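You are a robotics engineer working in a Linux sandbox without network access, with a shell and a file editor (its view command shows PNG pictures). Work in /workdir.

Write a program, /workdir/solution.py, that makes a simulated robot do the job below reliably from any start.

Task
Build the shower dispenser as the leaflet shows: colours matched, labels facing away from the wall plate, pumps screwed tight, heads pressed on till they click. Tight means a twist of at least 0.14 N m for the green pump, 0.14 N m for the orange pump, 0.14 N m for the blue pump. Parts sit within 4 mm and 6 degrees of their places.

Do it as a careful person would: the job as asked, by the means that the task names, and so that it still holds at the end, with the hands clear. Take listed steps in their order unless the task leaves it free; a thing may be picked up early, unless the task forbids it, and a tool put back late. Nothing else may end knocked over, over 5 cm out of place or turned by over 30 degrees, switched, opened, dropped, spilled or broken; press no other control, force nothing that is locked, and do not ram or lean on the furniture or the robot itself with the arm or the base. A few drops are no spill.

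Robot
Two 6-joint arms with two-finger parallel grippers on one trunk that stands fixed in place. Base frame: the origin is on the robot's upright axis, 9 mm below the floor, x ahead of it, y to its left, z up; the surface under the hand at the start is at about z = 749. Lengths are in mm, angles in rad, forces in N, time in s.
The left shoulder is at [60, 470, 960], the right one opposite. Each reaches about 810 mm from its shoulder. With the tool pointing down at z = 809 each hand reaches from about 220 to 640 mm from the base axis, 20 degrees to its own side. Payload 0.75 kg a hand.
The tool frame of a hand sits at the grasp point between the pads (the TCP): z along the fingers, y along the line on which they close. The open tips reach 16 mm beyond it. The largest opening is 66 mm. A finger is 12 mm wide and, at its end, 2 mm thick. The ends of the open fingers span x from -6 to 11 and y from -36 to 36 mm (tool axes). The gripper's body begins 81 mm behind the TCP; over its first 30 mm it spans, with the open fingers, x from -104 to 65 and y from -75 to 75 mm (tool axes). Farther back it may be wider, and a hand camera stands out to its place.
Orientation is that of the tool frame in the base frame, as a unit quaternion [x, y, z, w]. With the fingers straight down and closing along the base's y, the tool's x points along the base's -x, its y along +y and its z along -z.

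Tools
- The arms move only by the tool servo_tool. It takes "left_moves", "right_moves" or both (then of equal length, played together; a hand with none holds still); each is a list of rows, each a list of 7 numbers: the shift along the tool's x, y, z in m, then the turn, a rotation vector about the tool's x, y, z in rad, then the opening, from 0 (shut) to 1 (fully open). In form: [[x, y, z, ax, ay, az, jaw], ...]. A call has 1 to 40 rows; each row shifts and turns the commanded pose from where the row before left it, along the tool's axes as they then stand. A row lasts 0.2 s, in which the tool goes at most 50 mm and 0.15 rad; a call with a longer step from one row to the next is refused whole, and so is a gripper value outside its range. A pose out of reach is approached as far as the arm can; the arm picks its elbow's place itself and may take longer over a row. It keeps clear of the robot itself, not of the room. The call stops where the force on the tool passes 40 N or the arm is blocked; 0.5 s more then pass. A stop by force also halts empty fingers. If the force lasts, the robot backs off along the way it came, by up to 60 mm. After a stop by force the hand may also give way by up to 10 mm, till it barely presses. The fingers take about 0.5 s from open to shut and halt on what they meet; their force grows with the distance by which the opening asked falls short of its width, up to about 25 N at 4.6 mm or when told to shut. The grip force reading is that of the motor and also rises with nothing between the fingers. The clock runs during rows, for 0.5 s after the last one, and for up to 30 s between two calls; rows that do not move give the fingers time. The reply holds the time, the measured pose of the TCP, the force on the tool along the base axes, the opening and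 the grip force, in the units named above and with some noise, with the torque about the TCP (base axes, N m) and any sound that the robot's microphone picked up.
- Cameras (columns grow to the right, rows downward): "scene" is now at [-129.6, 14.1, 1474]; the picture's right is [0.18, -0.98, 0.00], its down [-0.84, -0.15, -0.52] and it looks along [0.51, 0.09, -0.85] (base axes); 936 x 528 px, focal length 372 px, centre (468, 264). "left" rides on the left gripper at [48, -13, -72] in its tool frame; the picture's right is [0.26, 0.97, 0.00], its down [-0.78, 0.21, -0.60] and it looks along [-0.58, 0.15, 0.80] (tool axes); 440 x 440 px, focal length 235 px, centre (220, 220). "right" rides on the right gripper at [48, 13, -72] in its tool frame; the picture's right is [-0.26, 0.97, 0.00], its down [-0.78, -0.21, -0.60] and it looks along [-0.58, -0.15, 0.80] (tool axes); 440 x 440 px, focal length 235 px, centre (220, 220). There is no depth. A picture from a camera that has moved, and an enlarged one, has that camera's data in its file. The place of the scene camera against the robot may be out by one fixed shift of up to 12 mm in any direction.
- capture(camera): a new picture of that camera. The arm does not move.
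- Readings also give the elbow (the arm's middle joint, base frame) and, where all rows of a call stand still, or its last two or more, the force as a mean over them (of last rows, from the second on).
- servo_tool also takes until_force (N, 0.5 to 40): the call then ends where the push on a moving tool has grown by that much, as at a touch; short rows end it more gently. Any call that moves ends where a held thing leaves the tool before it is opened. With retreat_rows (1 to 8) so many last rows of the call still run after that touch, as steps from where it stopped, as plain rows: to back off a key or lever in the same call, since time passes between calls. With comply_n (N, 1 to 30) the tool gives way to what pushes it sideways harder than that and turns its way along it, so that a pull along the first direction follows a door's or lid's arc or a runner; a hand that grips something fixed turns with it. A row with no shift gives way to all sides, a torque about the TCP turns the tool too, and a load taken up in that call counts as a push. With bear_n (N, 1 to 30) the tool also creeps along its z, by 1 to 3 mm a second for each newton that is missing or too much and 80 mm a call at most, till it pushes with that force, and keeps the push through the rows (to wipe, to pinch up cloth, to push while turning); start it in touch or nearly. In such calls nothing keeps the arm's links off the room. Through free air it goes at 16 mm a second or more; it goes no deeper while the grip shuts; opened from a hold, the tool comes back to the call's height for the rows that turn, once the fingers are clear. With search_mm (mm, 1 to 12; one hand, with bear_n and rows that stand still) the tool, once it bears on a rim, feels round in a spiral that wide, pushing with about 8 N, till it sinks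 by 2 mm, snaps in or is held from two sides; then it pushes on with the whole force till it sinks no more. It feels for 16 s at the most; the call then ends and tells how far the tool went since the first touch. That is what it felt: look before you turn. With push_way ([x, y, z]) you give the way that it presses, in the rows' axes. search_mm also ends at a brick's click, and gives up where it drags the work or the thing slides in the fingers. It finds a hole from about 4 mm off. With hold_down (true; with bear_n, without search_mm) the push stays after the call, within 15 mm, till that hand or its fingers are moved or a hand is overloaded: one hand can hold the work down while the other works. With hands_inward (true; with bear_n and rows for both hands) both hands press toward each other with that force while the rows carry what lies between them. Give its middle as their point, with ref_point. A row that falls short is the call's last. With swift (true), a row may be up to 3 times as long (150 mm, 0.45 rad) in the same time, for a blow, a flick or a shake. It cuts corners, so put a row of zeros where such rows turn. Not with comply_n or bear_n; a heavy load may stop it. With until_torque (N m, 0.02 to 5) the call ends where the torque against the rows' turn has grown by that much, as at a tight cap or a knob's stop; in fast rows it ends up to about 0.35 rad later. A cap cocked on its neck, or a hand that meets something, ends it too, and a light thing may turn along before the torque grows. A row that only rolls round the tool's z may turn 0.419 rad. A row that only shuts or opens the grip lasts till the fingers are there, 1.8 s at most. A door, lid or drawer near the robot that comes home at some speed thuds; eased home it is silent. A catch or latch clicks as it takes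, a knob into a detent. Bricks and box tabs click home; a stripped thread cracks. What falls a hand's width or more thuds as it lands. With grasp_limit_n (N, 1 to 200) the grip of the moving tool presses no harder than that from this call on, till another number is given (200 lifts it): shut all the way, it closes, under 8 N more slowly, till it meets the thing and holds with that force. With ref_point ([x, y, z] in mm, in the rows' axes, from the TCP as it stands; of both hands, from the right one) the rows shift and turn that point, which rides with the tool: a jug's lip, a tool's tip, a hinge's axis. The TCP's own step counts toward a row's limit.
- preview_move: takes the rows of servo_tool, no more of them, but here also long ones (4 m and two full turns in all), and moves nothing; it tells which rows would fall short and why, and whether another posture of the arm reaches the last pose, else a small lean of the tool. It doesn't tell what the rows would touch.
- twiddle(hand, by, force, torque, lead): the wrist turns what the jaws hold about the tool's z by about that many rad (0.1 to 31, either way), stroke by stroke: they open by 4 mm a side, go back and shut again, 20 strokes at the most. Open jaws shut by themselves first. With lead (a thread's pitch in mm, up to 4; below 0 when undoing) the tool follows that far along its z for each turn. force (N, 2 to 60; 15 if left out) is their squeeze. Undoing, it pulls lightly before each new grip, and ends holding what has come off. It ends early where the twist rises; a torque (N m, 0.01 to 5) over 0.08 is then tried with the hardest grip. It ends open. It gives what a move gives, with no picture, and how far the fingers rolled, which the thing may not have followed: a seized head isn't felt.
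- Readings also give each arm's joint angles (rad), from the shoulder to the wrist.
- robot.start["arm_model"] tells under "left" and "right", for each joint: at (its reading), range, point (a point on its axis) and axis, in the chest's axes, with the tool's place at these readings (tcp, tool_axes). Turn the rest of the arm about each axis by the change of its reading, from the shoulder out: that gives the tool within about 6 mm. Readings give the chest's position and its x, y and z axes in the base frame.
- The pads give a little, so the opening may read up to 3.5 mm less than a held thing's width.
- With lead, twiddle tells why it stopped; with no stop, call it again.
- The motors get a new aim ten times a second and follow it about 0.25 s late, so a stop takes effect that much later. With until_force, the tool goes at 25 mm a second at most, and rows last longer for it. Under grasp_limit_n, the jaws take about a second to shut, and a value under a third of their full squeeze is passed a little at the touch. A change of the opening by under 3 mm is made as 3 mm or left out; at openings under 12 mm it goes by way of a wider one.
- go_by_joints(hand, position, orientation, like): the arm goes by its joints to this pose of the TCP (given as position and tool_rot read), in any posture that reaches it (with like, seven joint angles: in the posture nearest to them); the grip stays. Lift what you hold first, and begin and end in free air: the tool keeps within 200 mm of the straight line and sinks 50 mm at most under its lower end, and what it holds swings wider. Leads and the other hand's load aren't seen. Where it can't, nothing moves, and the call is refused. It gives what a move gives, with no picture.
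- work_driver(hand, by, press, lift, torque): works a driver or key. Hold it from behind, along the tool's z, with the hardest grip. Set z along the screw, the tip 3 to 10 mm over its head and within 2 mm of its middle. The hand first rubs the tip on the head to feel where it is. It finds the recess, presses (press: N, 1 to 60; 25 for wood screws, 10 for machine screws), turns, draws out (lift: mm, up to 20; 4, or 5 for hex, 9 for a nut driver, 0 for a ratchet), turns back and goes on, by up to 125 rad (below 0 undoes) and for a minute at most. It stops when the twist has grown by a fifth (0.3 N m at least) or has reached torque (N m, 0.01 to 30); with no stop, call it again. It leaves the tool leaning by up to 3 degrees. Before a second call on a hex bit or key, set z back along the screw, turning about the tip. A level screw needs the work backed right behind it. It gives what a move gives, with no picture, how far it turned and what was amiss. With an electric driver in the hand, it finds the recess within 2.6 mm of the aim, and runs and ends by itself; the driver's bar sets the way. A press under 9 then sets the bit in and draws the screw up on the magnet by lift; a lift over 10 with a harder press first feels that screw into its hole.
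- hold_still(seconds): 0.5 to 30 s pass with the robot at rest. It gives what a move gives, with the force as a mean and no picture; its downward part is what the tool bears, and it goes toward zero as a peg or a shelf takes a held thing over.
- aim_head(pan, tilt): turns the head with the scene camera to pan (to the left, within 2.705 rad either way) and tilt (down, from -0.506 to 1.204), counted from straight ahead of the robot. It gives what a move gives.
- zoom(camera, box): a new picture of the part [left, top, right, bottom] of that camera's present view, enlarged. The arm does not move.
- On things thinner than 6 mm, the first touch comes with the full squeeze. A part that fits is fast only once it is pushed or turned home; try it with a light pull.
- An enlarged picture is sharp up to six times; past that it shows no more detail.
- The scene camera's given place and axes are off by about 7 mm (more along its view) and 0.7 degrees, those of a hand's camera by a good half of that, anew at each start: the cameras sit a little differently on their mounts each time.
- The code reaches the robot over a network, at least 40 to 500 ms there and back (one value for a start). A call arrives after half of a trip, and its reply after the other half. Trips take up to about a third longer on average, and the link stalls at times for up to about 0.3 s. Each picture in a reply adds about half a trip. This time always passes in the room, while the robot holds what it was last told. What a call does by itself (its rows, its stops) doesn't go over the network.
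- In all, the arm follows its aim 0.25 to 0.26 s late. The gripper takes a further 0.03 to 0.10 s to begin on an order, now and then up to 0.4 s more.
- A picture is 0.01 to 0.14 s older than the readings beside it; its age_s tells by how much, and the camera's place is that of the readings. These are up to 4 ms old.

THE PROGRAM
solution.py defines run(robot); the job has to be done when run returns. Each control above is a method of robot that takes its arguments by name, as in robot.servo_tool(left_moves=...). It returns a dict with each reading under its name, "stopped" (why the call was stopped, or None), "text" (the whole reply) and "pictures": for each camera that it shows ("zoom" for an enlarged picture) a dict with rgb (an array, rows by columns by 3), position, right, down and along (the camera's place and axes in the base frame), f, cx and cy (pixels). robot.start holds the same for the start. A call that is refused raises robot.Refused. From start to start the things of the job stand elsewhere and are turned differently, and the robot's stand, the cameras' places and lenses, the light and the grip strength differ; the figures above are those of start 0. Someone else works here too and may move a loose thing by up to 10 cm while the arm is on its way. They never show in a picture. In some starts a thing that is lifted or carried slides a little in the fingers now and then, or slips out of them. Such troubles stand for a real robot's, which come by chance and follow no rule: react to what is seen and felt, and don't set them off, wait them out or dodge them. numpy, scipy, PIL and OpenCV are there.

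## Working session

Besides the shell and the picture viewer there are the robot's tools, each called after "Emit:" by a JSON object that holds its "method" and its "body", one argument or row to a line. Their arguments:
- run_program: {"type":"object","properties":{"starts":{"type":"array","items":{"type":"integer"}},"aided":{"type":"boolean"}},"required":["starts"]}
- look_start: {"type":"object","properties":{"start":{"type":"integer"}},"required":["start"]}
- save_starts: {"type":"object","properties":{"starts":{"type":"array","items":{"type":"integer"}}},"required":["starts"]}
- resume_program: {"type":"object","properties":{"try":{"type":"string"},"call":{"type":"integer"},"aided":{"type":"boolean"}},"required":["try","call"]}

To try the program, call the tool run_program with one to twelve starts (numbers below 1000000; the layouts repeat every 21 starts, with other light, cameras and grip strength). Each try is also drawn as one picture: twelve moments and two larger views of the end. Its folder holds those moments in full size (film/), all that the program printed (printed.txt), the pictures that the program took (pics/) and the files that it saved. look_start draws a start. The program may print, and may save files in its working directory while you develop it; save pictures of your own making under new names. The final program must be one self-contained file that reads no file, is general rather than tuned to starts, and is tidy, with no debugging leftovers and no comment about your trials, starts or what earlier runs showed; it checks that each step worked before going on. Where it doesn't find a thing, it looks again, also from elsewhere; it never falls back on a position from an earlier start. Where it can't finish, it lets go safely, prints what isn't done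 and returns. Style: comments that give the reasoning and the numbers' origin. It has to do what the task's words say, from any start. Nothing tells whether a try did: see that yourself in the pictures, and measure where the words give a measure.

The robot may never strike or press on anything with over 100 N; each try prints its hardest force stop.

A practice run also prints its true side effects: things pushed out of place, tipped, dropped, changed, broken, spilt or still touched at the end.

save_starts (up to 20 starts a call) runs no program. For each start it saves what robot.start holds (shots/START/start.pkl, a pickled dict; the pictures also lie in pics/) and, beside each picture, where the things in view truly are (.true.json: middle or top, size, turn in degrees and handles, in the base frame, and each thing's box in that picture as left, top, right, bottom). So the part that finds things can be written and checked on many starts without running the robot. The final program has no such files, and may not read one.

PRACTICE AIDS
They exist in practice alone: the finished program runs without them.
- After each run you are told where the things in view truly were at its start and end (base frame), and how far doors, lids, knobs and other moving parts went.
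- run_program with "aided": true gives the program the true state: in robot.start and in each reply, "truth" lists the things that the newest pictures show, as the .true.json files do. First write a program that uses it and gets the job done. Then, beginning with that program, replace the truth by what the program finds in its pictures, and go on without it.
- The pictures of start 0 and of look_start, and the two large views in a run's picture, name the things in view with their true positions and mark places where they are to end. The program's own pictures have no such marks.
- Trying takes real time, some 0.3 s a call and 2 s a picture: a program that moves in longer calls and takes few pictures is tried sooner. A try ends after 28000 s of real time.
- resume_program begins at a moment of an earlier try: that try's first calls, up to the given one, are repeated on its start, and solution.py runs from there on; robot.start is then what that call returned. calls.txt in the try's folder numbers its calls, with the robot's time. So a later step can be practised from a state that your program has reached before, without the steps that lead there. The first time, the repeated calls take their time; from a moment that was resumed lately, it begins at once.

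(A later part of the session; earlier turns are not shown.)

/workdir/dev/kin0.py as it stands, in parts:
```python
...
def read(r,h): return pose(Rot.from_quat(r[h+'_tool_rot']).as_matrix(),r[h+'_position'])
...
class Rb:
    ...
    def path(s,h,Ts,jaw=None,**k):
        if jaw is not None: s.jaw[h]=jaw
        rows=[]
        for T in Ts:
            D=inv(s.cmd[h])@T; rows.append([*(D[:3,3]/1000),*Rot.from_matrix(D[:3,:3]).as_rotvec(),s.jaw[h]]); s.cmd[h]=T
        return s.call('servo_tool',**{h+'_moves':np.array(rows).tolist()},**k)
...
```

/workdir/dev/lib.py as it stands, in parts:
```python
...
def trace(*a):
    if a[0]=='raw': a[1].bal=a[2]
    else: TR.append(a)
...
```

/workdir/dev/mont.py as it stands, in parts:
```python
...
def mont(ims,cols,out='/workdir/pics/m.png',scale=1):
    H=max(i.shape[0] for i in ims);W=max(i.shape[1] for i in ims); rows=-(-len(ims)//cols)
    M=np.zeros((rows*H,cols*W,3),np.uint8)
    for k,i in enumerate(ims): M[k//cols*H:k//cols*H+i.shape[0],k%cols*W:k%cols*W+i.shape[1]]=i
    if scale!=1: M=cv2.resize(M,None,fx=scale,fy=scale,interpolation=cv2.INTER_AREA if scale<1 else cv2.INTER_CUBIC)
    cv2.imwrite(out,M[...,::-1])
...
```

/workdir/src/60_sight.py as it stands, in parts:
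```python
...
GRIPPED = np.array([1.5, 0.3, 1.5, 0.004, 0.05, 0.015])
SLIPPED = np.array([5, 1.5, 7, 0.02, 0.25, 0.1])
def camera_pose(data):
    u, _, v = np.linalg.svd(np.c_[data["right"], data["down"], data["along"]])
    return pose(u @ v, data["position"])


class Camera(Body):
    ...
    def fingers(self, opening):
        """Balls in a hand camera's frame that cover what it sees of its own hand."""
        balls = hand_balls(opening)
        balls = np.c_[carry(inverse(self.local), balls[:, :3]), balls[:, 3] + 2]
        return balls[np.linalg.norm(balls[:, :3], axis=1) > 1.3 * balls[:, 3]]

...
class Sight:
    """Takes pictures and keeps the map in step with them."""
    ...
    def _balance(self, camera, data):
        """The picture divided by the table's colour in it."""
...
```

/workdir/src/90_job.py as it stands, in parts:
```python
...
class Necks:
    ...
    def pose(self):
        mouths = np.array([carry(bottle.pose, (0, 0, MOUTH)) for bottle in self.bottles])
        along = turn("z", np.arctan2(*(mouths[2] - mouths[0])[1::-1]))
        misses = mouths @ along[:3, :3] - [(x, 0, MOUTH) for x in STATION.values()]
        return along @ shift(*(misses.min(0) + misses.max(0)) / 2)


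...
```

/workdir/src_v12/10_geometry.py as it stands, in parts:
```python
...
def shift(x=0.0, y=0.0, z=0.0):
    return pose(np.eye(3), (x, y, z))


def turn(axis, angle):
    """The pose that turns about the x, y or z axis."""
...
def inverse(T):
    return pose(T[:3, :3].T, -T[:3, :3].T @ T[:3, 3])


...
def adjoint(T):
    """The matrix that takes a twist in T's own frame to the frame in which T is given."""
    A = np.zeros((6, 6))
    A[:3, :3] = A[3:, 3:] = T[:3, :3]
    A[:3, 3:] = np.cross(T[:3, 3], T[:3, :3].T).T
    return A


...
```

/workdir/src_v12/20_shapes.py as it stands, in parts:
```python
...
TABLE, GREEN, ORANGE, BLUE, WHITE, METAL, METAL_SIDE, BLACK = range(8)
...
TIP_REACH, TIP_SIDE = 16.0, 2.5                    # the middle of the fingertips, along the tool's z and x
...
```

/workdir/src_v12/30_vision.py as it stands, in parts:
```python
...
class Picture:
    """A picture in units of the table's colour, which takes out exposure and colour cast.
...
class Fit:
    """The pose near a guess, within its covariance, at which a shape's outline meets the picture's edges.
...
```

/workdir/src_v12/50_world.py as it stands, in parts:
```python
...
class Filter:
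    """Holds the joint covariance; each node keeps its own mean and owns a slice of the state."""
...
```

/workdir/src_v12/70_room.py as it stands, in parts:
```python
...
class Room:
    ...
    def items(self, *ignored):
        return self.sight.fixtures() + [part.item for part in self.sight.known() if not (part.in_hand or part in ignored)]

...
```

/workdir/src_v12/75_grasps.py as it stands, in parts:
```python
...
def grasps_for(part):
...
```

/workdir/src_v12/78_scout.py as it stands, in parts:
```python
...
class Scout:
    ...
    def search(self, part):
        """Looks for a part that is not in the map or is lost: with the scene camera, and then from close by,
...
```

```bash
cd /workdir; for n in 2000 2001 2002 2003 2004 2005 2006 2007 2008 2009 2010 2011 2012 2013 2014 2016 2017 2018 2019; do :; done; rm -rf shots/20[2-9]? shots/{254,275,296,317,338,359,380,401,422,443,464,485,506,527,548,569,590,611}; ls runs/090_start212/pics | head -8; ls runs/090_start212/pics | wc -l; head -12 runs/090_start212/calls.txt | cut -c1-120; cat dev/hook.py | head -150; ls dev
```

```text
000_left.json
000_left.png
000_right.json
000_right.png
000_scene.json
000_scene.png
001_left.json
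001_left.png
1720
1 0.2 s capture
2 0.6 s capture
3 9.5 s servo_tool
4 15.0 s servo_tool
5 17.4 s servo_tool
6 19.0 s aim_head
7 19.2 s capture
8 19.7 s zoom
9 20.1 s zoom
10 20.5 s zoom
11 20.9 s zoom
12 21.4 s zoom

# ---- dev hooks ----
import pickle, time, traceback, os
np.set_printoptions(precision=1, suppress=True, linewidth=200)
_D = dict(calls=0, pics=0, log=[], fits=[], truth={}, t=0, fl=[])
_COL = {'shampoo':1,'conditioner':2,'body':3,'green':1,'orange':2,'blue':3,'dispenser':METAL,'neck':METAL}
_F = None
def say(*a):
    global _F
    if _F is None: _F = open('trace.txt', 'w', buffering=1)
    print('%3d %5.0f' % (_D['calls'], _D['t']), *a, file=_F)
def _deg(v): return np.r_[v[:3], np.degrees(v[3:])]
def _nm(p): return (p.name[0] if p.material <= 3 else '') + p.kind[:2]
class _Logged:
    def __init__(s, robot): s._r = robot; s.start = robot.start; s.Refused = robot.Refused
    def __getstate__(s): return {'x': 1}
    def __setstate__(s, d): pass
    def __getattr__(s, n):
        if n.startswith('_'): raise AttributeError(n)
        def f(**k):
            _D['calls'] += 1
            r = getattr(s._r, n)(**k); _D['t'] = r.get('t', _D['t'])
            for t in r.get('truth', []) or []:
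                w = t['name'].split()
                if w[-1] != 'leaflet': _D['truth'][w[-1], _COL[w[0]]] = dict(t, call=_D['calls'])
            _D['log'].append((n, k, {a: b for a, b in r.items() if a != 'pictures'}))
            extra = [l for l in r['text'].split('\n') if not l.startswith(('t:', 'left_', 'right_', 'chest', 'head pan', 'left joints', 'right joints', 'stops so far'))]
            if n not in ('capture', 'zoom') and (extra or r['stopped']): say('   <', n, r['stopped'], extra)
            return r
        return f
def trace(kind, *a):
    if kind == 'raw':
        pic, bal, f, c, fg = a; pic.id = '%03d' % _D['calls']; os.makedirs('bal', exist_ok=True)
        cv2.imwrite('bal/%s.png' % pic.id, np.clip(bal * 120 + .5, 0, 255).astype(np.uint8), [cv2.IMWRITE_PNG_COMPRESSION, 1]); pic.args = (f, c, fg)
    elif kind in ('follow', 'found'):
        cam, pic, part, fit = a
        if fit.seen > 0:
            names = {id(p.shape): k for k, p in _D['H'].parts.items()}
            _D['fits'].append(dict(kind=kind, pic=pic.id, args=pic.args, cam=cam.name, part=(part.kind, part.material), guess=fit.guess, cov=fit.covariance, pose=fit.pose, held=part.holder is not None,
                quality=fit.quality, seen=fit.seen, surprise=fit.surprise, campose=cam.pose, q=cam.holder.q if cam.holder else None, others=[(names.get(id(s)), T) for s, T in fit.others]))
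            if fit.seen > 40: _D['fl'].append('%s%s:%.2f' % ('+' if kind == 'found' else '', _nm(part), fit.quality) + ('!%.0f' % fit.surprise if fit.surprise > 12 else ''))
    elif kind == 'look':
        H, arm, v = a
        say('  look', arm.name[0] if arm else 's', ' '.join(_D['fl']), *(['LOST', [_nm(p) for p in v if v[p] is False]] if False in v.values() else []), *(['in hand', _deg(to_twist(inverse(_D['G']) @ inverse(arm.held.local)))] if arm and arm.held else [])); _D['fl'].clear()
    elif kind == 'play':
        arm, q, r, touching = a; qr = np.delete(r[arm.name + '_joint angles'], 2); A = chain(arm.side, q)[2]; B = chain(arm.side, qr)[2]
        _D['log'][-1][2].update(want=q, aim=arm.aim.copy(), way=arm.way.copy(), touching=touching)
        say('    mv', arm.name[0], 'T' if touching else ' ', B[:3, 3].round(0), 'miss', B[:3, 3] - A[:3, 3], ((qr - q) * 1e3).round().astype(int), 'F', np.round(r[arm.name + '_ft_force']).astype(int), 'op', r[arm.name + '_opening'])
    elif kind == 'plan':
        H, part, arm, g, c = a; tool = part.pose @ g.tool
        say(' plan', part.name, arm.name, 'w', g.width, 'at', tool[:3, 3], 'tilt %.0f' % np.degrees(np.pi - lean(tool)), 'q', arm.model.solve(tool), 'cost %.1f' % c)
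    elif kind == 'gripped':
        H, part, arm, g = a; _D['G'] = g.tool; say(' gripped', part.name, arm.opening, 'of', g.width, 'force', arm.reply[arm.name + '_gripper_force'])
    elif kind == 'bring':
        H, part, arm, place, goal = a; say(' bring', part.name, 'GOAL' if goal else 'relay', place.pose[:3, 3], '%.0f' % np.degrees(heading(place.pose)))
    elif kind == 'stage':
        try: pickle.dump(_dump(H), open('state_%03d.pkl' % _D['calls'], 'wb'))
        except Exception as e: say('no state', e)
    elif kind == 'say': say(' ', *a)
    elif kind == 'route':
        if a[0] > 0.4: say('  TIGHT route %.2f' % a[0])
    elif kind == 'setback':
        say('SETBACK', a[1], [f.name for f in traceback.extract_tb(a[1].__traceback__)][1:]); trace('stage', a[0], 'setback')
def _dump(o, memo=None):
    import io
    class P(pickle.Pickler):
        def persistent_id(s, x):
            if isinstance(x, _Logged): return 'robot'
            if isinstance(x, type) and globals().get(x.__name__) is x and x.__name__ != 'Rotation': return x.__name__
            for n in ('DECK', 'LEAFLET'):
                if x is globals()[n]: return n
    b = io.BytesIO(); P(b).dump(o); return b.getvalue()
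def _load(path, robot):
    import io
    class U(pickle.Unpickler):
        def persistent_load(s, n): return robot if n == 'robot' else globals()[n]
    return U(io.BytesIO(pickle.load(open(path, 'rb')))).load()
_init = Scout.__init__
def _init2(s, robot): _D['H'] = s; _init(s, robot)
Scout.__init__ = _init2
_run = run
def run(robot):
    robot = _Logged(robot)
    try: (globals().get('experiment') or _run)(robot)
    except Exception: say(traceback.format_exc()); print(traceback.format_exc()[-700:])
    finally: pickle.dump(dict(log=_D['log'], fits=_D['fits']), open('log.pkl', 'wb'))

def resume(robot, path):
    H = _load('/workdir/runs/' + path, robot); _D['H'] = H; _D['calls'] = int(path[-7:-4]); _D['G'] = np.eye(4)
    for p, q in zip(H.parts.values(), make_parts(Filter()).values()): p.shape, p.rests = q.shape, q.rests
    if not hasattr(H, 'offered'): H.offered, H.seated = set(), {p for p in H.parts.values() if isinstance(p.holder, Part)}
    H.plate = H.parts['plate', METAL]; H.flaws = []; H.turns = getattr(H, 'turns', collections.Counter())
    if not hasattr(H.sight, 'leaflet'):
        run = '/workdir/runs/' + path.split('/')[0]; f = pickle.load(open(run + '/log.pkl', 'rb'))['fits'][0]
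        H.sight.find_leaflet(Picture(cv2.imread(f"{run}/bal/{f['pic']}.png").astype(np.float32) / 120, *f['args']))
    return H
Place.then = None
ahead.py
ba.pkl
ba.py
ba2.py
bal.py
build.py
cases.py
cov.py
cov2.py
crop.py
dims.json
drag.py
dry.py
e1.py
e10.py
e11.py
e12.py
e13.py
e2.py
e20.py
e21.py
e22.py
e23.py
e25.py
e3.py
e4.py
e5.py
e6.py
e7.py
e8.py
e9.py
e_tmp.py
far.py
far2.py
final_v12.py
g.sh
hd.py
hook.py
hops.py
kin0.py
lay.py
layouts.pkl
lib.py
many.py
mem.py
mont.py
r.sh
rad.py
reach.py
refit.py
s.py
show.py
stands.py
sub.py
t1.py
t10.py
t11.py
t12.py
t13.py
t14.py
t15.py
t16.py
t2.py
t3.py
t4.py
t5.py
t6.py
t7.py
t8.py
t9.py
vis0.py
```

View /workdir/runs/090_start217/film.png

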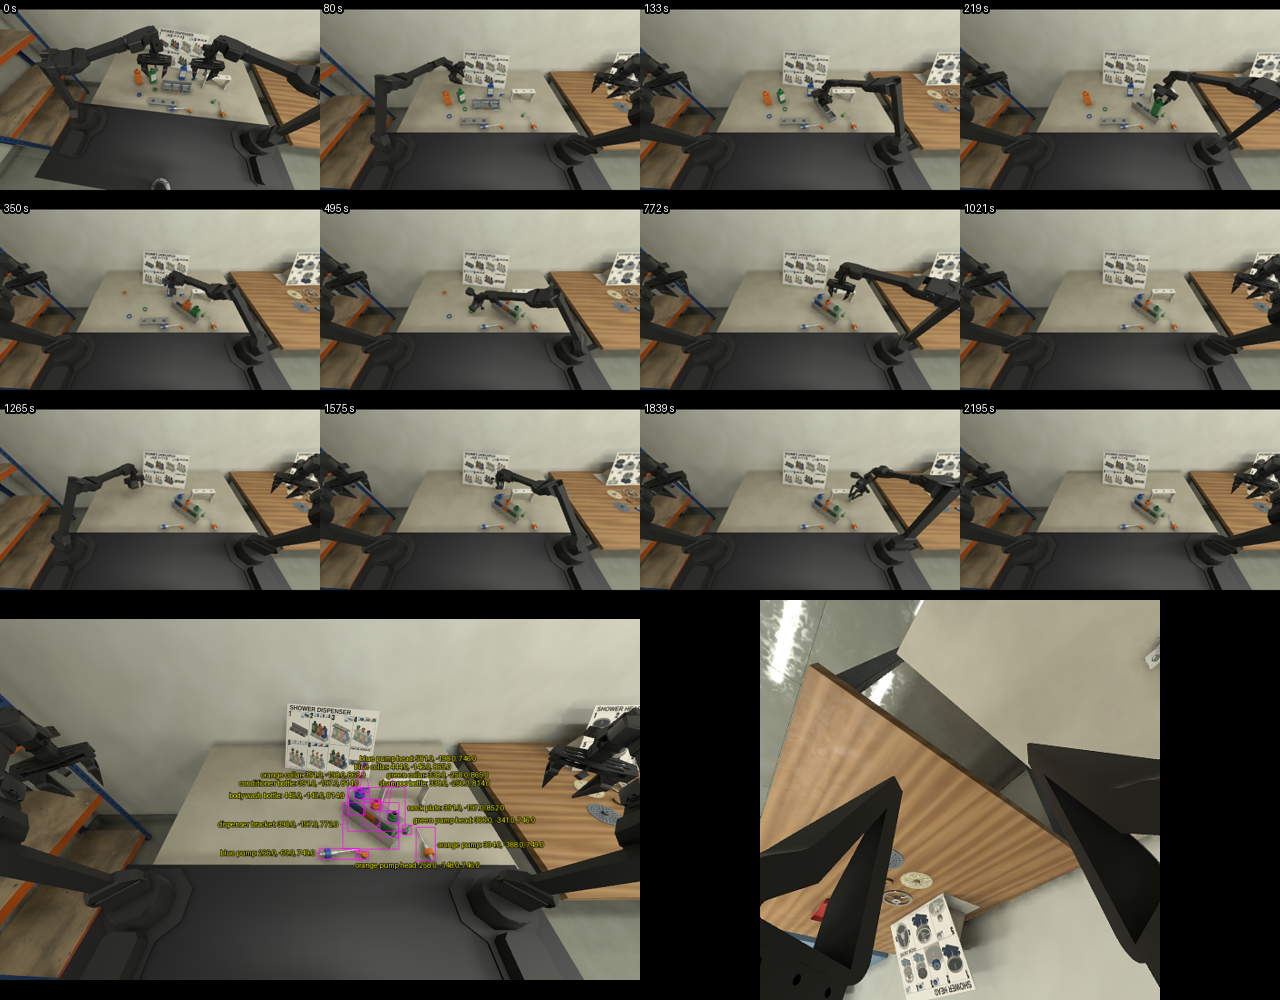

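```bash
cd /workdir; cat dev/mont.py; ls runs/090_start217; ls runs/090_start217/pics | wc -l; wc -l runs/090_start217/calls.txt; cat runs/090_start217/pics/$(ls runs/090_start217/pics | grep json | sed -n 100p)
```

```text
import sys,numpy as np,cv2
def mont(ims,cols,out='/workdir/pics/m.png',scale=1):
    H=max(i.shape[0] for i in ims);W=max(i.shape[1] for i in ims); rows=-(-len(ims)//cols)
    M=np.zeros((rows*H,cols*W,3),np.uint8)
    for k,i in enumerate(ims): M[k//cols*H:k//cols*H+i.shape[0],k%cols*W:k%cols*W+i.shape[1]]=i
    if scale!=1: M=cv2.resize(M,None,fx=scale,fy=scale,interpolation=cv2.INTER_AREA if scale<1 else cv2.INTER_CUBIC)
    cv2.imwrite(out,M[...,::-1])
if __name__=='__main__':
    mont([cv2.imread(f)[...,::-1] for f in sys.argv[3:]],int(sys.argv[1]),scale=float(sys.argv[2]))
calls.txt
film
film.png
pics
printed.txt
solution.py
944
949 runs/090_start217/calls.txt
{"position": [328.1, 70.4, 853.6], "right": [0.968, -0.2397, -0.0753], "down": [-0.1721, -0.851, 0.4963], "along": [-0.183, -0.4674, -0.8649], "f": 235.2, "cx": 220.0, "cy": 220.0, "age_s": 0.019}
```

```bash
cd /workdir; awk '$2>655 && $2<775' runs/090_start217/calls.txt | awk '{printf "%s:%s:%s ",$1,$2,substr($4,1,1)}'; echo; ls runs/090_start217/pics | grep png | sed -n '100,175p' | tr '\n' ' '; awk '$2<=655 && ($4=="capture"||$4=="zoom")' runs/090_start217/calls.txt | wc -l
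```

```text
365:658.1:s 366:666.9:s 367:668.2:s 368:668.4:c 369:672.5:s 370:673.9:s 371:674.1:c 372:675.6:s 373:677.0:s 374:678.3:s 375:679.9:s 376:680.1:c 377:691.4:s 378:695.6:s 379:695.8:c 380:696.2:z 381:698.4:s 382:698.6:c 383:699.1:z 384:701.0:s 385:702.6:s 386:702.8:c 387:705.1:s 388:705.4:c 389:706.0:z 390:708.1:s 391:709.5:s 392:709.7:c 393:711.4:s 394:713.6:s 395:715.8:s 396:716.0:c 397:716.5:z 398:722.7:s 399:723.0:c 400:724.3:z 401:732.1:s 402:732.3:c 403:733.4:z 404:736.6:s 405:736.8:c 406:738.0:z 407:746.6:s 408:746.8:c 409:747.7:z 410:753.2:s 411:753.4:z 412:753.8:z 413:754.1:z 414:754.5:z 415:754.9:z 416:755.3:z 417:764.2:s 418:764.5:c 419:765.5:z 420:771.8:s 421:772.0:c 422:773.1:z 
259_right.png 265_right.png 267_right.png 268_zoom.png 270_right.png 271_zoom.png 274_right.png 278_right.png 281_right.png 286_right.png 289_zoom.png 290_zoom.png 291_zoom.png 292_zoom.png 293_zoom.png 294_zoom.png 297_right.png 302_right.png 307_right.png 309_right.png 310_zoom.png 313_right.png 314_zoom.png 315_zoom.png 321_right.png 325_right.png 328_left.png 331_left.png 337_left.png 340_left.png 341_zoom.png 344_left.png 345_zoom.png 346_zoom.png 353_left.png 355_left.png 358_left.png 361_left.png 362_zoom.png 363_zoom.png 370_left.png 372_left.png 376_left.png 379_left.png 382_left.png 387_left.png 389_left.png 390_zoom.png 393_left.png 394_zoom.png 395_zoom.png 399_left.png 404_left.png 408_right.png 411_right.png 416_right.png 420_right.png 421_zoom.png 423_right.png 424_zoom.png 427_right.png 429_right.png 430_zoom.png 433_right.png 437_right.png 438_zoom.png 440_right.png 441_zoom.png 444_right.png 445_zoom.png 447_right.png 448_zoom.png 450_right.png 451_zoom.png 453_zoom.png 454_zoom.png 141
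```

```bash
cd /workdir; F=$(ls runs/090_start217/pics/*.png | awk -F/ '{print $NF, $0}' | sort -n | awk '{print $2}' | sed -n '145,160p'); echo $F | tr ' ' '\n' | awk -F/ '{printf "%s ",$NF}'; python3 - <<E
import cv2,sys
sys.path.insert(0,'dev')
from mont import mont
ims=[]
for f in """$F""".split():
    i=cv2.imread(f)[...,::-1]
    if i.shape[1]>500: i=cv2.resize(i[:,204:732],(440,440))
    ims.append(cv2.resize(i,(400,400)))
mont(ims,4)
E
```

```text
408_right.png 411_right.png 416_right.png 420_right.png 421_zoom.png 423_right.png 424_zoom.png 427_right.png 429_right.png 430_zoom.png 433_right.png 437_right.png 438_zoom.png 440_right.png 441_zoom.png 444_right.png 
```

View /workdir/pics/m.png

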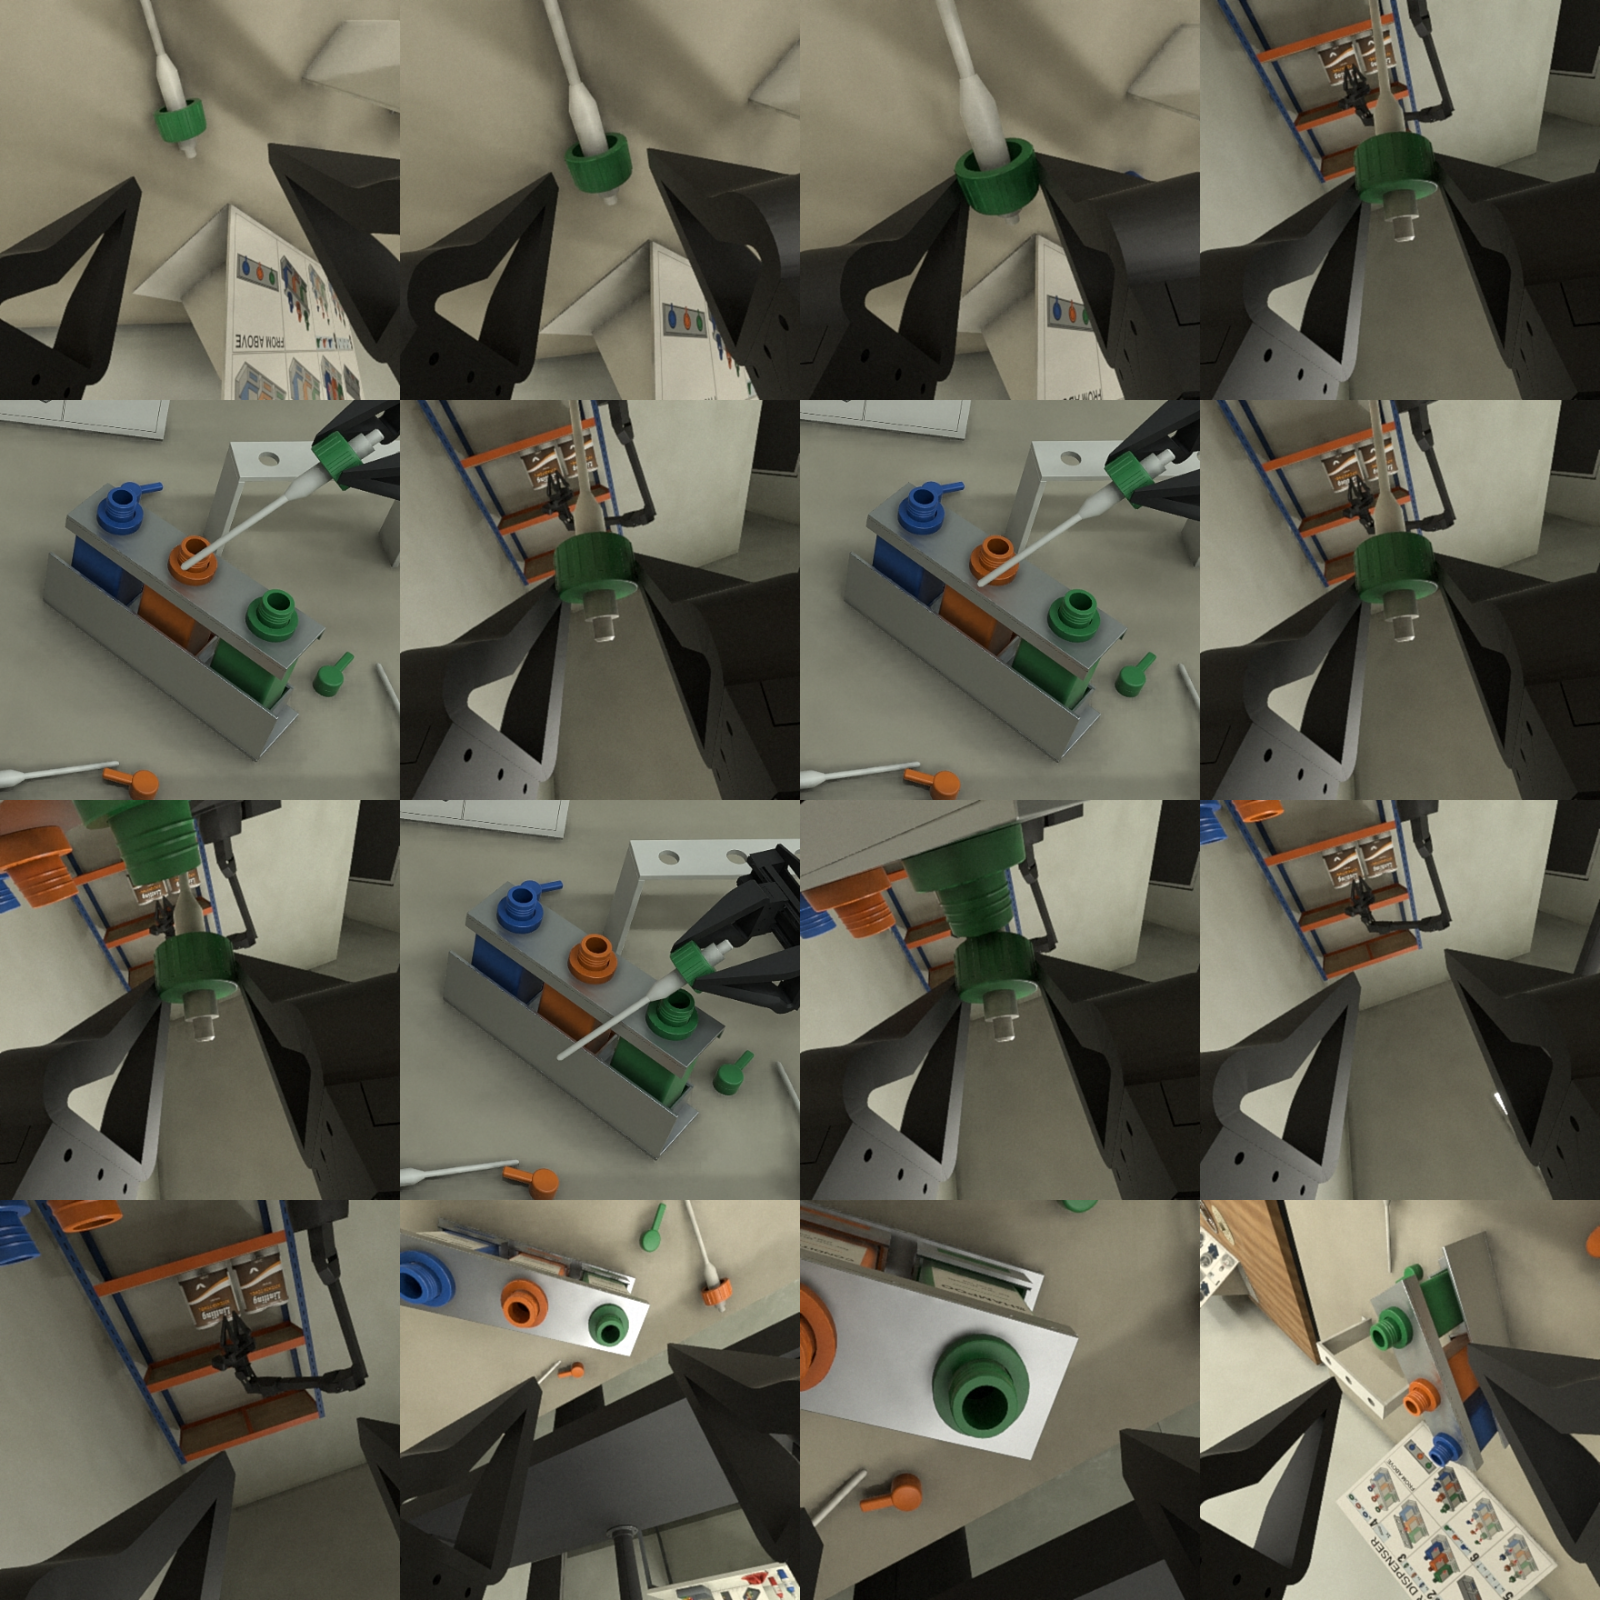

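```bash
cd /workdir; sed -n '/^class Picture/,/def label_at/p' src/30_vision.py | head -50; sed -n '/^class Fit/,$p' src/30_vision.py; cat dev/lib.py | head -30
```

```text
class Picture:
    """A picture in units of the table's colour, which takes out exposure and colour cast.

    fingers are balls, in the camera's frame, round what shows of the hand that carries the camera.
    """

    def __init__(self, balanced, focal, centre, fingers=None):
        self.focal, self.centre = focal, np.array(centre) - 0.5
        trace("raw", self, balanced, focal, centre, fingers)
        self.size = np.array(balanced.shape[1::-1])
        r, g, b = cv2.split(cv2.GaussianBlur(balanced, (0, 0), 0.8) + np.float32(0.04))
        level = (r + g + b) / 3
        grey = np.clip(cv2.GaussianBlur(np.log(2 * b / (r + g)), (0, 0), 0.6), -0.1, 0.3)
        # Each colour's signal is about zero on that plastic, lit or shaded, and lower on everything else.
        self.signals = [np.log(level), 0.66 * g - (r + b) / 2, 0.42 * r - (g + b) / 2, 0.48 * b - (r + g) / 2, grey]
        self.label = np.full(level.shape, TABLE, np.uint8)
        self.label[grey > 0.04] = WHITE
        self.label[grey > 0.10] = METAL
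        robot = (level < 0.33) | (grey > 0.05) if fingers is None else self._cover(fingers)
        self.label[robot & (level < 0.58)] = BLACK
        self.label[(g > 1.15 * r + 0.03) & (g > 1.04 * b + 0.01)] = GREEN
        self.label[(r > 1.2 * g + 0.04) & (g > 1.05 * b)] = ORANGE
        self.label[(b > 1.45 * r + 0.05) & (b > 1.2 * g + 0.02)] = BLUE
        self._responses = {}

    def _cover(self, balls):
        coarse = self.size // 4
        met = meets_balls(self.rays(grid(np.arange(coarse[1]), np.arange(coarse[0]))[:, ::-1] * 4 + 1.5), balls)
        return cv2.resize(met.reshape(coarse[::-1]).astype(np.uint8), self.size.tolist()) > 0

    def pixels(self, points):
        return points[..., :2] / np.maximum(points[..., 2:], 1) * self.focal + self.centre

    def rays(self, pixels):
        return unit(np.c_[(pixels - self.centre) / self.focal, np.ones(len(pixels))])

    def label_at(self, pixels):
class Fit:
    """The pose near a guess, within its covariance, at which a shape's outline meets the picture's edges.

    quality (0 to 1) is the share of the outline that was met, less any wrong colour inside it, and
    seen is the length of outline that could be judged. info and pull are the evidence in information
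    form, for the twist from the guess.
    """

    def __init__(self, picture, shape, guess, covariance, others):
        self.picture, self.shape, self.guess, self.others = picture, shape, guess, others
        self.covariance = covariance + np.diag([1e-3] * 3 + [1e-7] * 3)
        self.twist, self.quality, self.seen = np.zeros(6), 0.0, 0.0
        if self._search() and self._refine():
            self.quality *= self._colour_agreement() ** 2

    @property
    def pose(self):
        return self.guess @ from_twist(self.twist)

    @property
    def surprise(self):
        """The squared distance from the guess, in standard deviations."""
        return self.twist @ np.linalg.solve(self.covariance, self.twist)

    def evidence(self, covariance):
        """Twice the log likelihood of what was seen, had the guess had this covariance."""
        gain = np.eye(6) + covariance @ self.info
        return self.pull @ np.linalg.solve(gain, covariance @ self.pull) - np.linalg.slogdet(gain)[1]

    def _outline(self):
        outline = Outline(self.picture, self.shape, self.pose, self.others)
        return outline if len(outline) >= 10 else None

    def _search(self):
        """Draws guesses from an ever narrower cloud until the edges are within a pixel or two."""
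        root, inverse_covariance = np.linalg.cholesky(self.covariance) * 1.3, np.linalg.inv(self.covariance)
        while outline := self._outline():
            blur = np.sqrt(((outline.motion @ root) ** 2).sum(2).mean())
            if blur < max(1.5, 0.4 * outline.scale.mean()):
                return True
            changes = np.vstack([np.zeros(6), DICE.normal(size=(700, 6)) @ root.T])
            field = EdgeField(self.picture, outline.pixels.min(0) - 4 * blur, outline.pixels.max(0) + 4 * blur,
                              min(0.35 * blur, 5 * outline.scale.mean()))
            score = field.score(outline, np.tensordot(changes, outline.motion, (1, 2))) / outline.trust.sum()
            twists = self.twist + changes
            self.twist = twists[np.argmax(score - 0.002 * (twists @ inverse_covariance * twists).sum(1))]
            root = root * 0.45
        return False

    def _refine(self):
        """Least squares on the nearest fitting steps, with a narrowing tolerance against false ones."""
        prior = np.linalg.inv(self.covariance)
        for widths in ((5, 4, 3), (2.5, 2, 1.5), (1.3, 1.2, 1.2)):
            outline = self._outline()
            if not outline:
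                return False
            noise = np.hypot(0.45, 0.15 * outline.scale)  # half a pixel, and the models' own 0.15 mm
            offsets, strength = outline.steps(int(2 * widths[0] * noise.mean()) + 1)
            rows = (outline.normals[..., None] * outline.motion).sum(1) / noise[:, None]
            offsets, change = offsets / noise[:, None], np.zeros(6)
            swell = outline.outward[:, None] * (np.isin(outline.signal, list(COLOURS))[:, None] == (True, False))
            for width in widths:
                match = strength * np.exp(-((offsets - (rows @ change)[:, None]) / width) ** 2 / 2)
                target = (match * offsets).sum(1) / (match.sum(1) + 1e-9)
                weight = outline.trust * match.sum(1) / (match.sum(1) + 0.1)
                # Neighbouring samples err together, so a whole outline counts as 25 measurements at most. Blur
                # may swell or shrink its coloured and its grey stretches by half the noise, whatever the pose.
                share = weight / (1 + weight.sum() / 25)
                weighted, swelling = rows.T * share, swell.T * share
                weighted -= weighted @ swell @ np.linalg.solve(swelling @ swell + 4 * np.eye(2), swelling)
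                self.info = weighted @ rows
                self.pull = weighted @ target + self.info @ self.twist
                change = np.linalg.solve(self.info + prior, self.pull) - self.twist
            self.twist = self.twist + change
        judged = outline.uncovered() | (weight > 0.5 * outline.trust)
        self.seen = outline.trust[judged].sum() * min(self.shape.spacing, 4)
        self.quality = weight[judged].sum() / (outline.trust[judged].sum() + 1)
        return True

    def _colour_agreement(self):
        """Share of the shape's area that shows the colour it should; this tells which way a label faces."""
        corners = np.clip(self.picture.pixels(carry(self.pose, self.shape.corners)), 0, self.picture.size - 1)
        pixels = grid(*np.linspace(corners.min(0), corners.max(0), 28).T)
        rays = self.picture.rays(pixels)
        _, material, face, owner = cast_scene([(self.shape, self.pose), *self.others], rays)
        label = self.picture.label_at(pixels + grid((-1, 1), (-1, 1))[:, None])
        judged = (owner == 0) & (label != BLACK).all(0) & (material != METAL_SIDE) & ~grazed(self.pose, rays, face)
        agree = np.where(material <= BLUE, label == material, ~np.isin(label, list(COLOURS))).any(0)
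        return (agree[judged].sum() + 2) / (judged.sum() + 3)

import glob,sys,pickle,time,types
sys.path.insert(0,'/workdir/dev')
from mont import mont
TR=[]
def trace(*a):
    if a[0]=='raw': a[1].bal=a[2]
    else: TR.append(a)
for _f in sorted(glob.glob('/workdir/src/*.py')): exec(compile(open(_f).read(),_f,'exec'))
np.set_printoptions(precision=1,suppress=True,linewidth=200)
COL={'shampoo':1,'conditioner':2,'body':3,'green':1,'orange':2,'blue':3,'dispenser':METAL,'neck':METAL}
def tkey(t):
    w=t['name'].split(); return w[-1],(WHITE if w[-1]=='leaflet' else COL[w[0]])
def terr(part,t):
    T=part.pose; c=carry(T,part.shape.middle); return np.r_[c-t['centre'],0 if part.round else (np.degrees(heading(T))-t['yaw']+(90 if part.kind=='plate' else 180))%(180 if part.kind=='plate' else 360)-(90 if part.kind=='plate' else 180),np.degrees(lean(T))-t['tilt']]
def rgb_of(pic):
    L,G,O,B,_=pic.signals; l=np.exp(L); g=l+G*2/3; r=g+O; b=l+B*2/3
    return np.clip(255*(np.clip(np.dstack([r,g,b])-.04,0,9)*[.56,.54,.49])**.8,0,255).astype(np.uint8)
def overlay(sight,cam,pic,sc=1,parts=None):
    im=to_im(pic,sc)
    for p in parts or sight.known():
        o=Outline(pic,p.shape,inverse(cam.pose)@p.pose,sight._others(cam,p))
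        for u,v in (o.pixels+.5)*sc-.5: cv2.circle(im,(int(round(u*8)),int(round(v*8))),6,(255,0,255),-1,cv2.LINE_AA,3)
    return im
class Replay:
    def __init__(s,log): s.log=log; s.i=0; s.start=log[0][2]
    def __getattr__(s,n):
        def f(**k):
            while s.log[s.i][0]!=n: s.i+=1
            s.i+=1; return s.log[s.i-1][2]
        return f
```

```bash
cd /workdir; ls -d runs/08[4-9]* | wc -l; ls runs/089_start200; grep -h -B1 -A22 "bring green pump GOAL" runs/089_start200/trace.txt | grep -v " mv " | cut -c1-220 | head -14
```

```text
45
calls.txt
film.png
printed.txt
solution.py
state_039.pkl
state_101.pkl
state_140.pkl
state_172.pkl
state_204.pkl
state_230.pkl
state_260.pkl
state_288.pkl
state_333.pkl
state_365.pkl
state_413.pkl
state_462.pkl
state_521.pkl
state_586.pkl
state_648.pkl
state_697.pkl
state_750.pkl
state_815.pkl
state_816.pkl
trace.txt
344   641   look r gpu:0.86 in hand [ 2.1  0.1 -0.9  0.4  0.3  0.3]
344   641  bring green pump GOAL [345.2  55.1 879.5] 105
347   653   look r br:0.74 pl:0.81 gpu:0.73 gpu:0.76 gco:0.83 oco:0.79 in hand [ 1.8  0.2 -0.5  0.2 -0.2 -0.6]
348   653   look s obo:0.82 bbo:0.79!14 br:0.69 pl:0.74 gco:0.82 oco:0.85 bco:0.76 gbo:0.78 gpu:1.01
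350   657   look r br:0.69 pl:0.79 gpu:0.76 gpu:0.76 gco:0.79 gbo:0.55 gbo:0.54 in hand [ 1.9  0.1 -0.2  0.2 -0.6 -0.4]
351   657   look s obo:0.82 bbo:0.81 br:0.66 pl:0.73 gco:0.81 oco:0.84 bco:0.80 gbo:0.81 gpu:1.01
355   664   look r gpu:0.77 gpu:0.77 in hand [ 2.1  0.1 -0.4  0.2 -0.4 -0.2]
355   664   FEED green pump [-0.7 -0.2 -7.2] 0.8 depth 7.1 -112.0 elbow 1.54
357   667   look r bbo:0.72 br:0.59 pl:0.58 gpu:0.75 gpu:0.78 gco:0.76 bco:0.72 gbo:0.60 gbo:0.61 in hand [ 2.2  0.  -0.3  0.3 -0.5 -0.1]
358   667   look s obo:0.81 bbo:0.82 br:0.67 pl:0.71 gco:0.82 oco:0.85 bco:0.84 gbo:0.76 gpu:1.05
361   673   look r gpu:0.88 in hand [ 2.1  0.  -0.2  0.3 -0.5 -0.1]
361   673   FEED green pump [-0.4 -1.  -7.1] 0.3 depth 7.1 -21 elbow 1.58
362   676   DOWN [ 1.  -0.7  3.8]
365   680   look r gbo:0.72 obo:0.69 bbo:0.57 br:0.69 pl:0.51 gco:0.77 oco:0.68 bco:0.78 gpu:0.84
```

```bash
cd /workdir; cat > dev/t17.py <<'E'
exec(open('/workdir/dev/lib.py').read())
import json
R='runs/090_start217/pics/'
def load(n):
    d=json.load(open(R+n+'.json')); d['rgb']=cv2.imread(R+n+'.png')[...,::-1]; return d
mount=pose(np.c_[[-0.26,0.97,0],[-0.78,-0.21,-0.6],[-0.58,-0.15,0.8]],(48,13,-72)); u,_,v=np.linalg.svd(mount[:3,:3]); mount[:3,:3]=u@v
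K=Filter(); S=Sight(None,K); d=load('416_right')
cam=Camera(K,'right',d,mount,[1]*6)
tint=np.median(load('411_right')['rgb'][20:150,20:120].reshape(-1,3),0)
def pic(n):
    d=load(n); cam.local=camera_pose(d); b=S._balance(cam,d); cam.local=mount
    return Picture(b,d['f'],(d['cx'],d['cy']),cam.fingers(33))
pic('408_right')
part=S.parts['pump',GREEN]
def cov(T,sigma):
    root=part.shows[:,None]*adjoint(inverse(T)@inverse(mount)@shift(TIP_SIDE,0,10))*sigma; return root@root.T
p=pic('416_right'); best=max((Fit(p,part.shape,T,cov(T,SLIPPED),[]) for T in [inverse(g.tool@mount) for g in grasps_for(part)[:54]]),key=lambda f:f.quality*(f.seen>40))
T0=best.pose; print('416',best.quality,best.seen)
piv=inverse(mount)@shift(TIP_SIDE,0,10)
for n in ('420','423','427','429','433'):
    p=pic(n+'_right'); out=[]
    for a,s in [(0,GRIPPED)]+[(a,SLIPPED) for a in (0,-1.2,-.8,-.4,.4,.8,1.2)]:
        T=piv@turn('y',a)@inverse(piv)@T0; f=Fit(p,part.shape,T,cov(T,s),[]); out.append('%.1f:%.2f/%d/%.0f'%(a,f.quality*1.25,f.seen,np.degrees(np.arccos(min(1,f.pose[:3,2]@T0[:3,2])))))
    print(n,*out)
E
python3 dev/t17.py
cat > dev/t18.py <<'E'
import glob,re,collections
import numpy as np
C=collections.defaultdict(list)
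for f in sorted(glob.glob('runs/08*/trace.txt')):
    L=[l for l in open(f) if ' mv ' not in l]; held=None
    for i,l in enumerate(L):
        m=re.search(r'gripped (\w+)(?: (\D\w+))?',l)
        if m: held=(m[1][0]+m[2][:2]) if m[2] else m[1][:2]
        if 'in hand' in l and 'look' in l:
            q=max([float(x) for x in re.findall(r' %s:([\d.]+)'%held,l)],default=-1)
            s=max([float(x) for x in re.findall(r' %s:([\d.]+)'%held,L[i+1])],default=-1) if i+1<len(L) and 'look s' in L[i+1] else None
            C[held[-2:]].append((q,s,f[5:17],l[:4]))
for k,v in C.items():
    q=np.array([x[0] for x in v]); print(k,len(q),'unseen',(q<0).sum(),'<.27',((q>=0)&(q<.27)).sum(),'<.42',((q>=.27)&(q<.42)).sum(),'<.55',((q>=.42)&(q<.55)).sum(),'<.65',((q>=.55)&(q<.65)).sum(),[x for x in v if x[0]<.5 and x[1] is not None][:6])
    s=np.array([x[1] for x in v if x[1] is not None]); print('    scene',len(s),'unseen',(s<0).sum(),'<.27',((s>=0)&(s<.27)).sum(),'<.42',((s>=.27)&(s<.42)).sum())
E
python3 dev/t18.py
```

```text
416 0.6801914027395853 172.89951631534285
420 0.0:0.25/180/2 0.0:0.30/175/10 -1.2:0.62/225/51 -0.8:0.65/225/51 -0.4:0.67/224/51 0.4:0.35/184/9 0.8:0.13/158/39 1.2:0.18/102/53
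423 0.0:0.25/179/3 0.0:0.11/210/45 -1.2:0.65/219/52 -0.8:0.67/223/52 -0.4:0.58/216/52 0.4:0.33/175/9 0.8:0.16/138/46 1.2:0.22/101/64
427 0.0:0.25/173/2 0.0:0.37/171/9 -1.2:0.64/221/52 -0.8:0.63/224/52 -0.4:0.62/214/50 0.4:0.37/176/9 0.8:0.18/135/50 1.2:0.24/103/64
429 0.0:0.17/168/1 0.0:0.17/180/17 -1.2:0.45/216/51 -0.8:0.35/221/55 -0.4:0.24/227/57 0.4:0.11/171/28 0.8:0.13/149/47 1.2:0.07/135/52
433 0.0:0.11/165/1 0.0:0.12/206/38 -1.2:0.32/211/52 -0.8:0.13/208/87 -0.4:0.31/180/49 0.4:0.15/161/9 0.8:0.05/133/54 1.2:0.15/100/59
he 472 unseen 18 <.27 0 <.42 1 <.55 3 <.65 9 [(0.49, 1.03, '086_start189', '641 '), (-1, -1, '088_start190', '953 '), (-1, -1, '088_start191', '916 '), (-1, 0.97, '088_start194', '617 '), (-1, -1, '088_start194', '621 '), (-1, 0.8, '088_start194', '715 ')]
    scene 197 unseen 121 <.27 4 <.42 0
bo 703 unseen 0 <.27 1 <.42 16 <.55 39 <.65 59 [(0.47, 1.02, '086_start184', '226 '), (0.45, 1.02, '086_start184', '229 '), (0.47, 0.87, '086_start184', '235 '), (0.49, 1.01, '086_start189', '177 '), (0.39, 0.92, '086_start189', '180 '), (0.39, 1.0, '086_start189', '188 ')]
    scene 285 unseen 1 <.27 9 <.42 3
pl 282 unseen 0 <.27 0 <.42 0 <.55 0 <.65 3 []
    scene 88 unseen 0 <.27 0 <.42 0
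br 66 unseen 2 <.27 0 <.42 0 <.55 1 <.65 1 []
    scene 0 unseen 0 <.27 0 <.42 0
co 622 unseen 0 <.27 0 <.42 9 <.55 11 <.65 12 [(0.44, 1.0, '086_start184', '322 '), (0.43, 0.94, '089_start203', '371 '), (0.41, 0.94, '089_start203', '375 ')]
    scene 204 unseen 38 <.27 8 <.42 5
pu 620 unseen 0 <.27 2 <.42 9 <.55 30 <.65 75 [(0.49, -1, '086_start179', '453 '), (0.44, -1, '086_start179', '462 '), (0.48, 0.93, '088_start193', '391 '), (0.37, -1, '088_start199', '435 '), (0.29, -1, '088_start199', '438 '), (0.33, 0.99, '088_start199', '446 ')]
    scene 270 unseen 42 <.27 1 <.42 0
```

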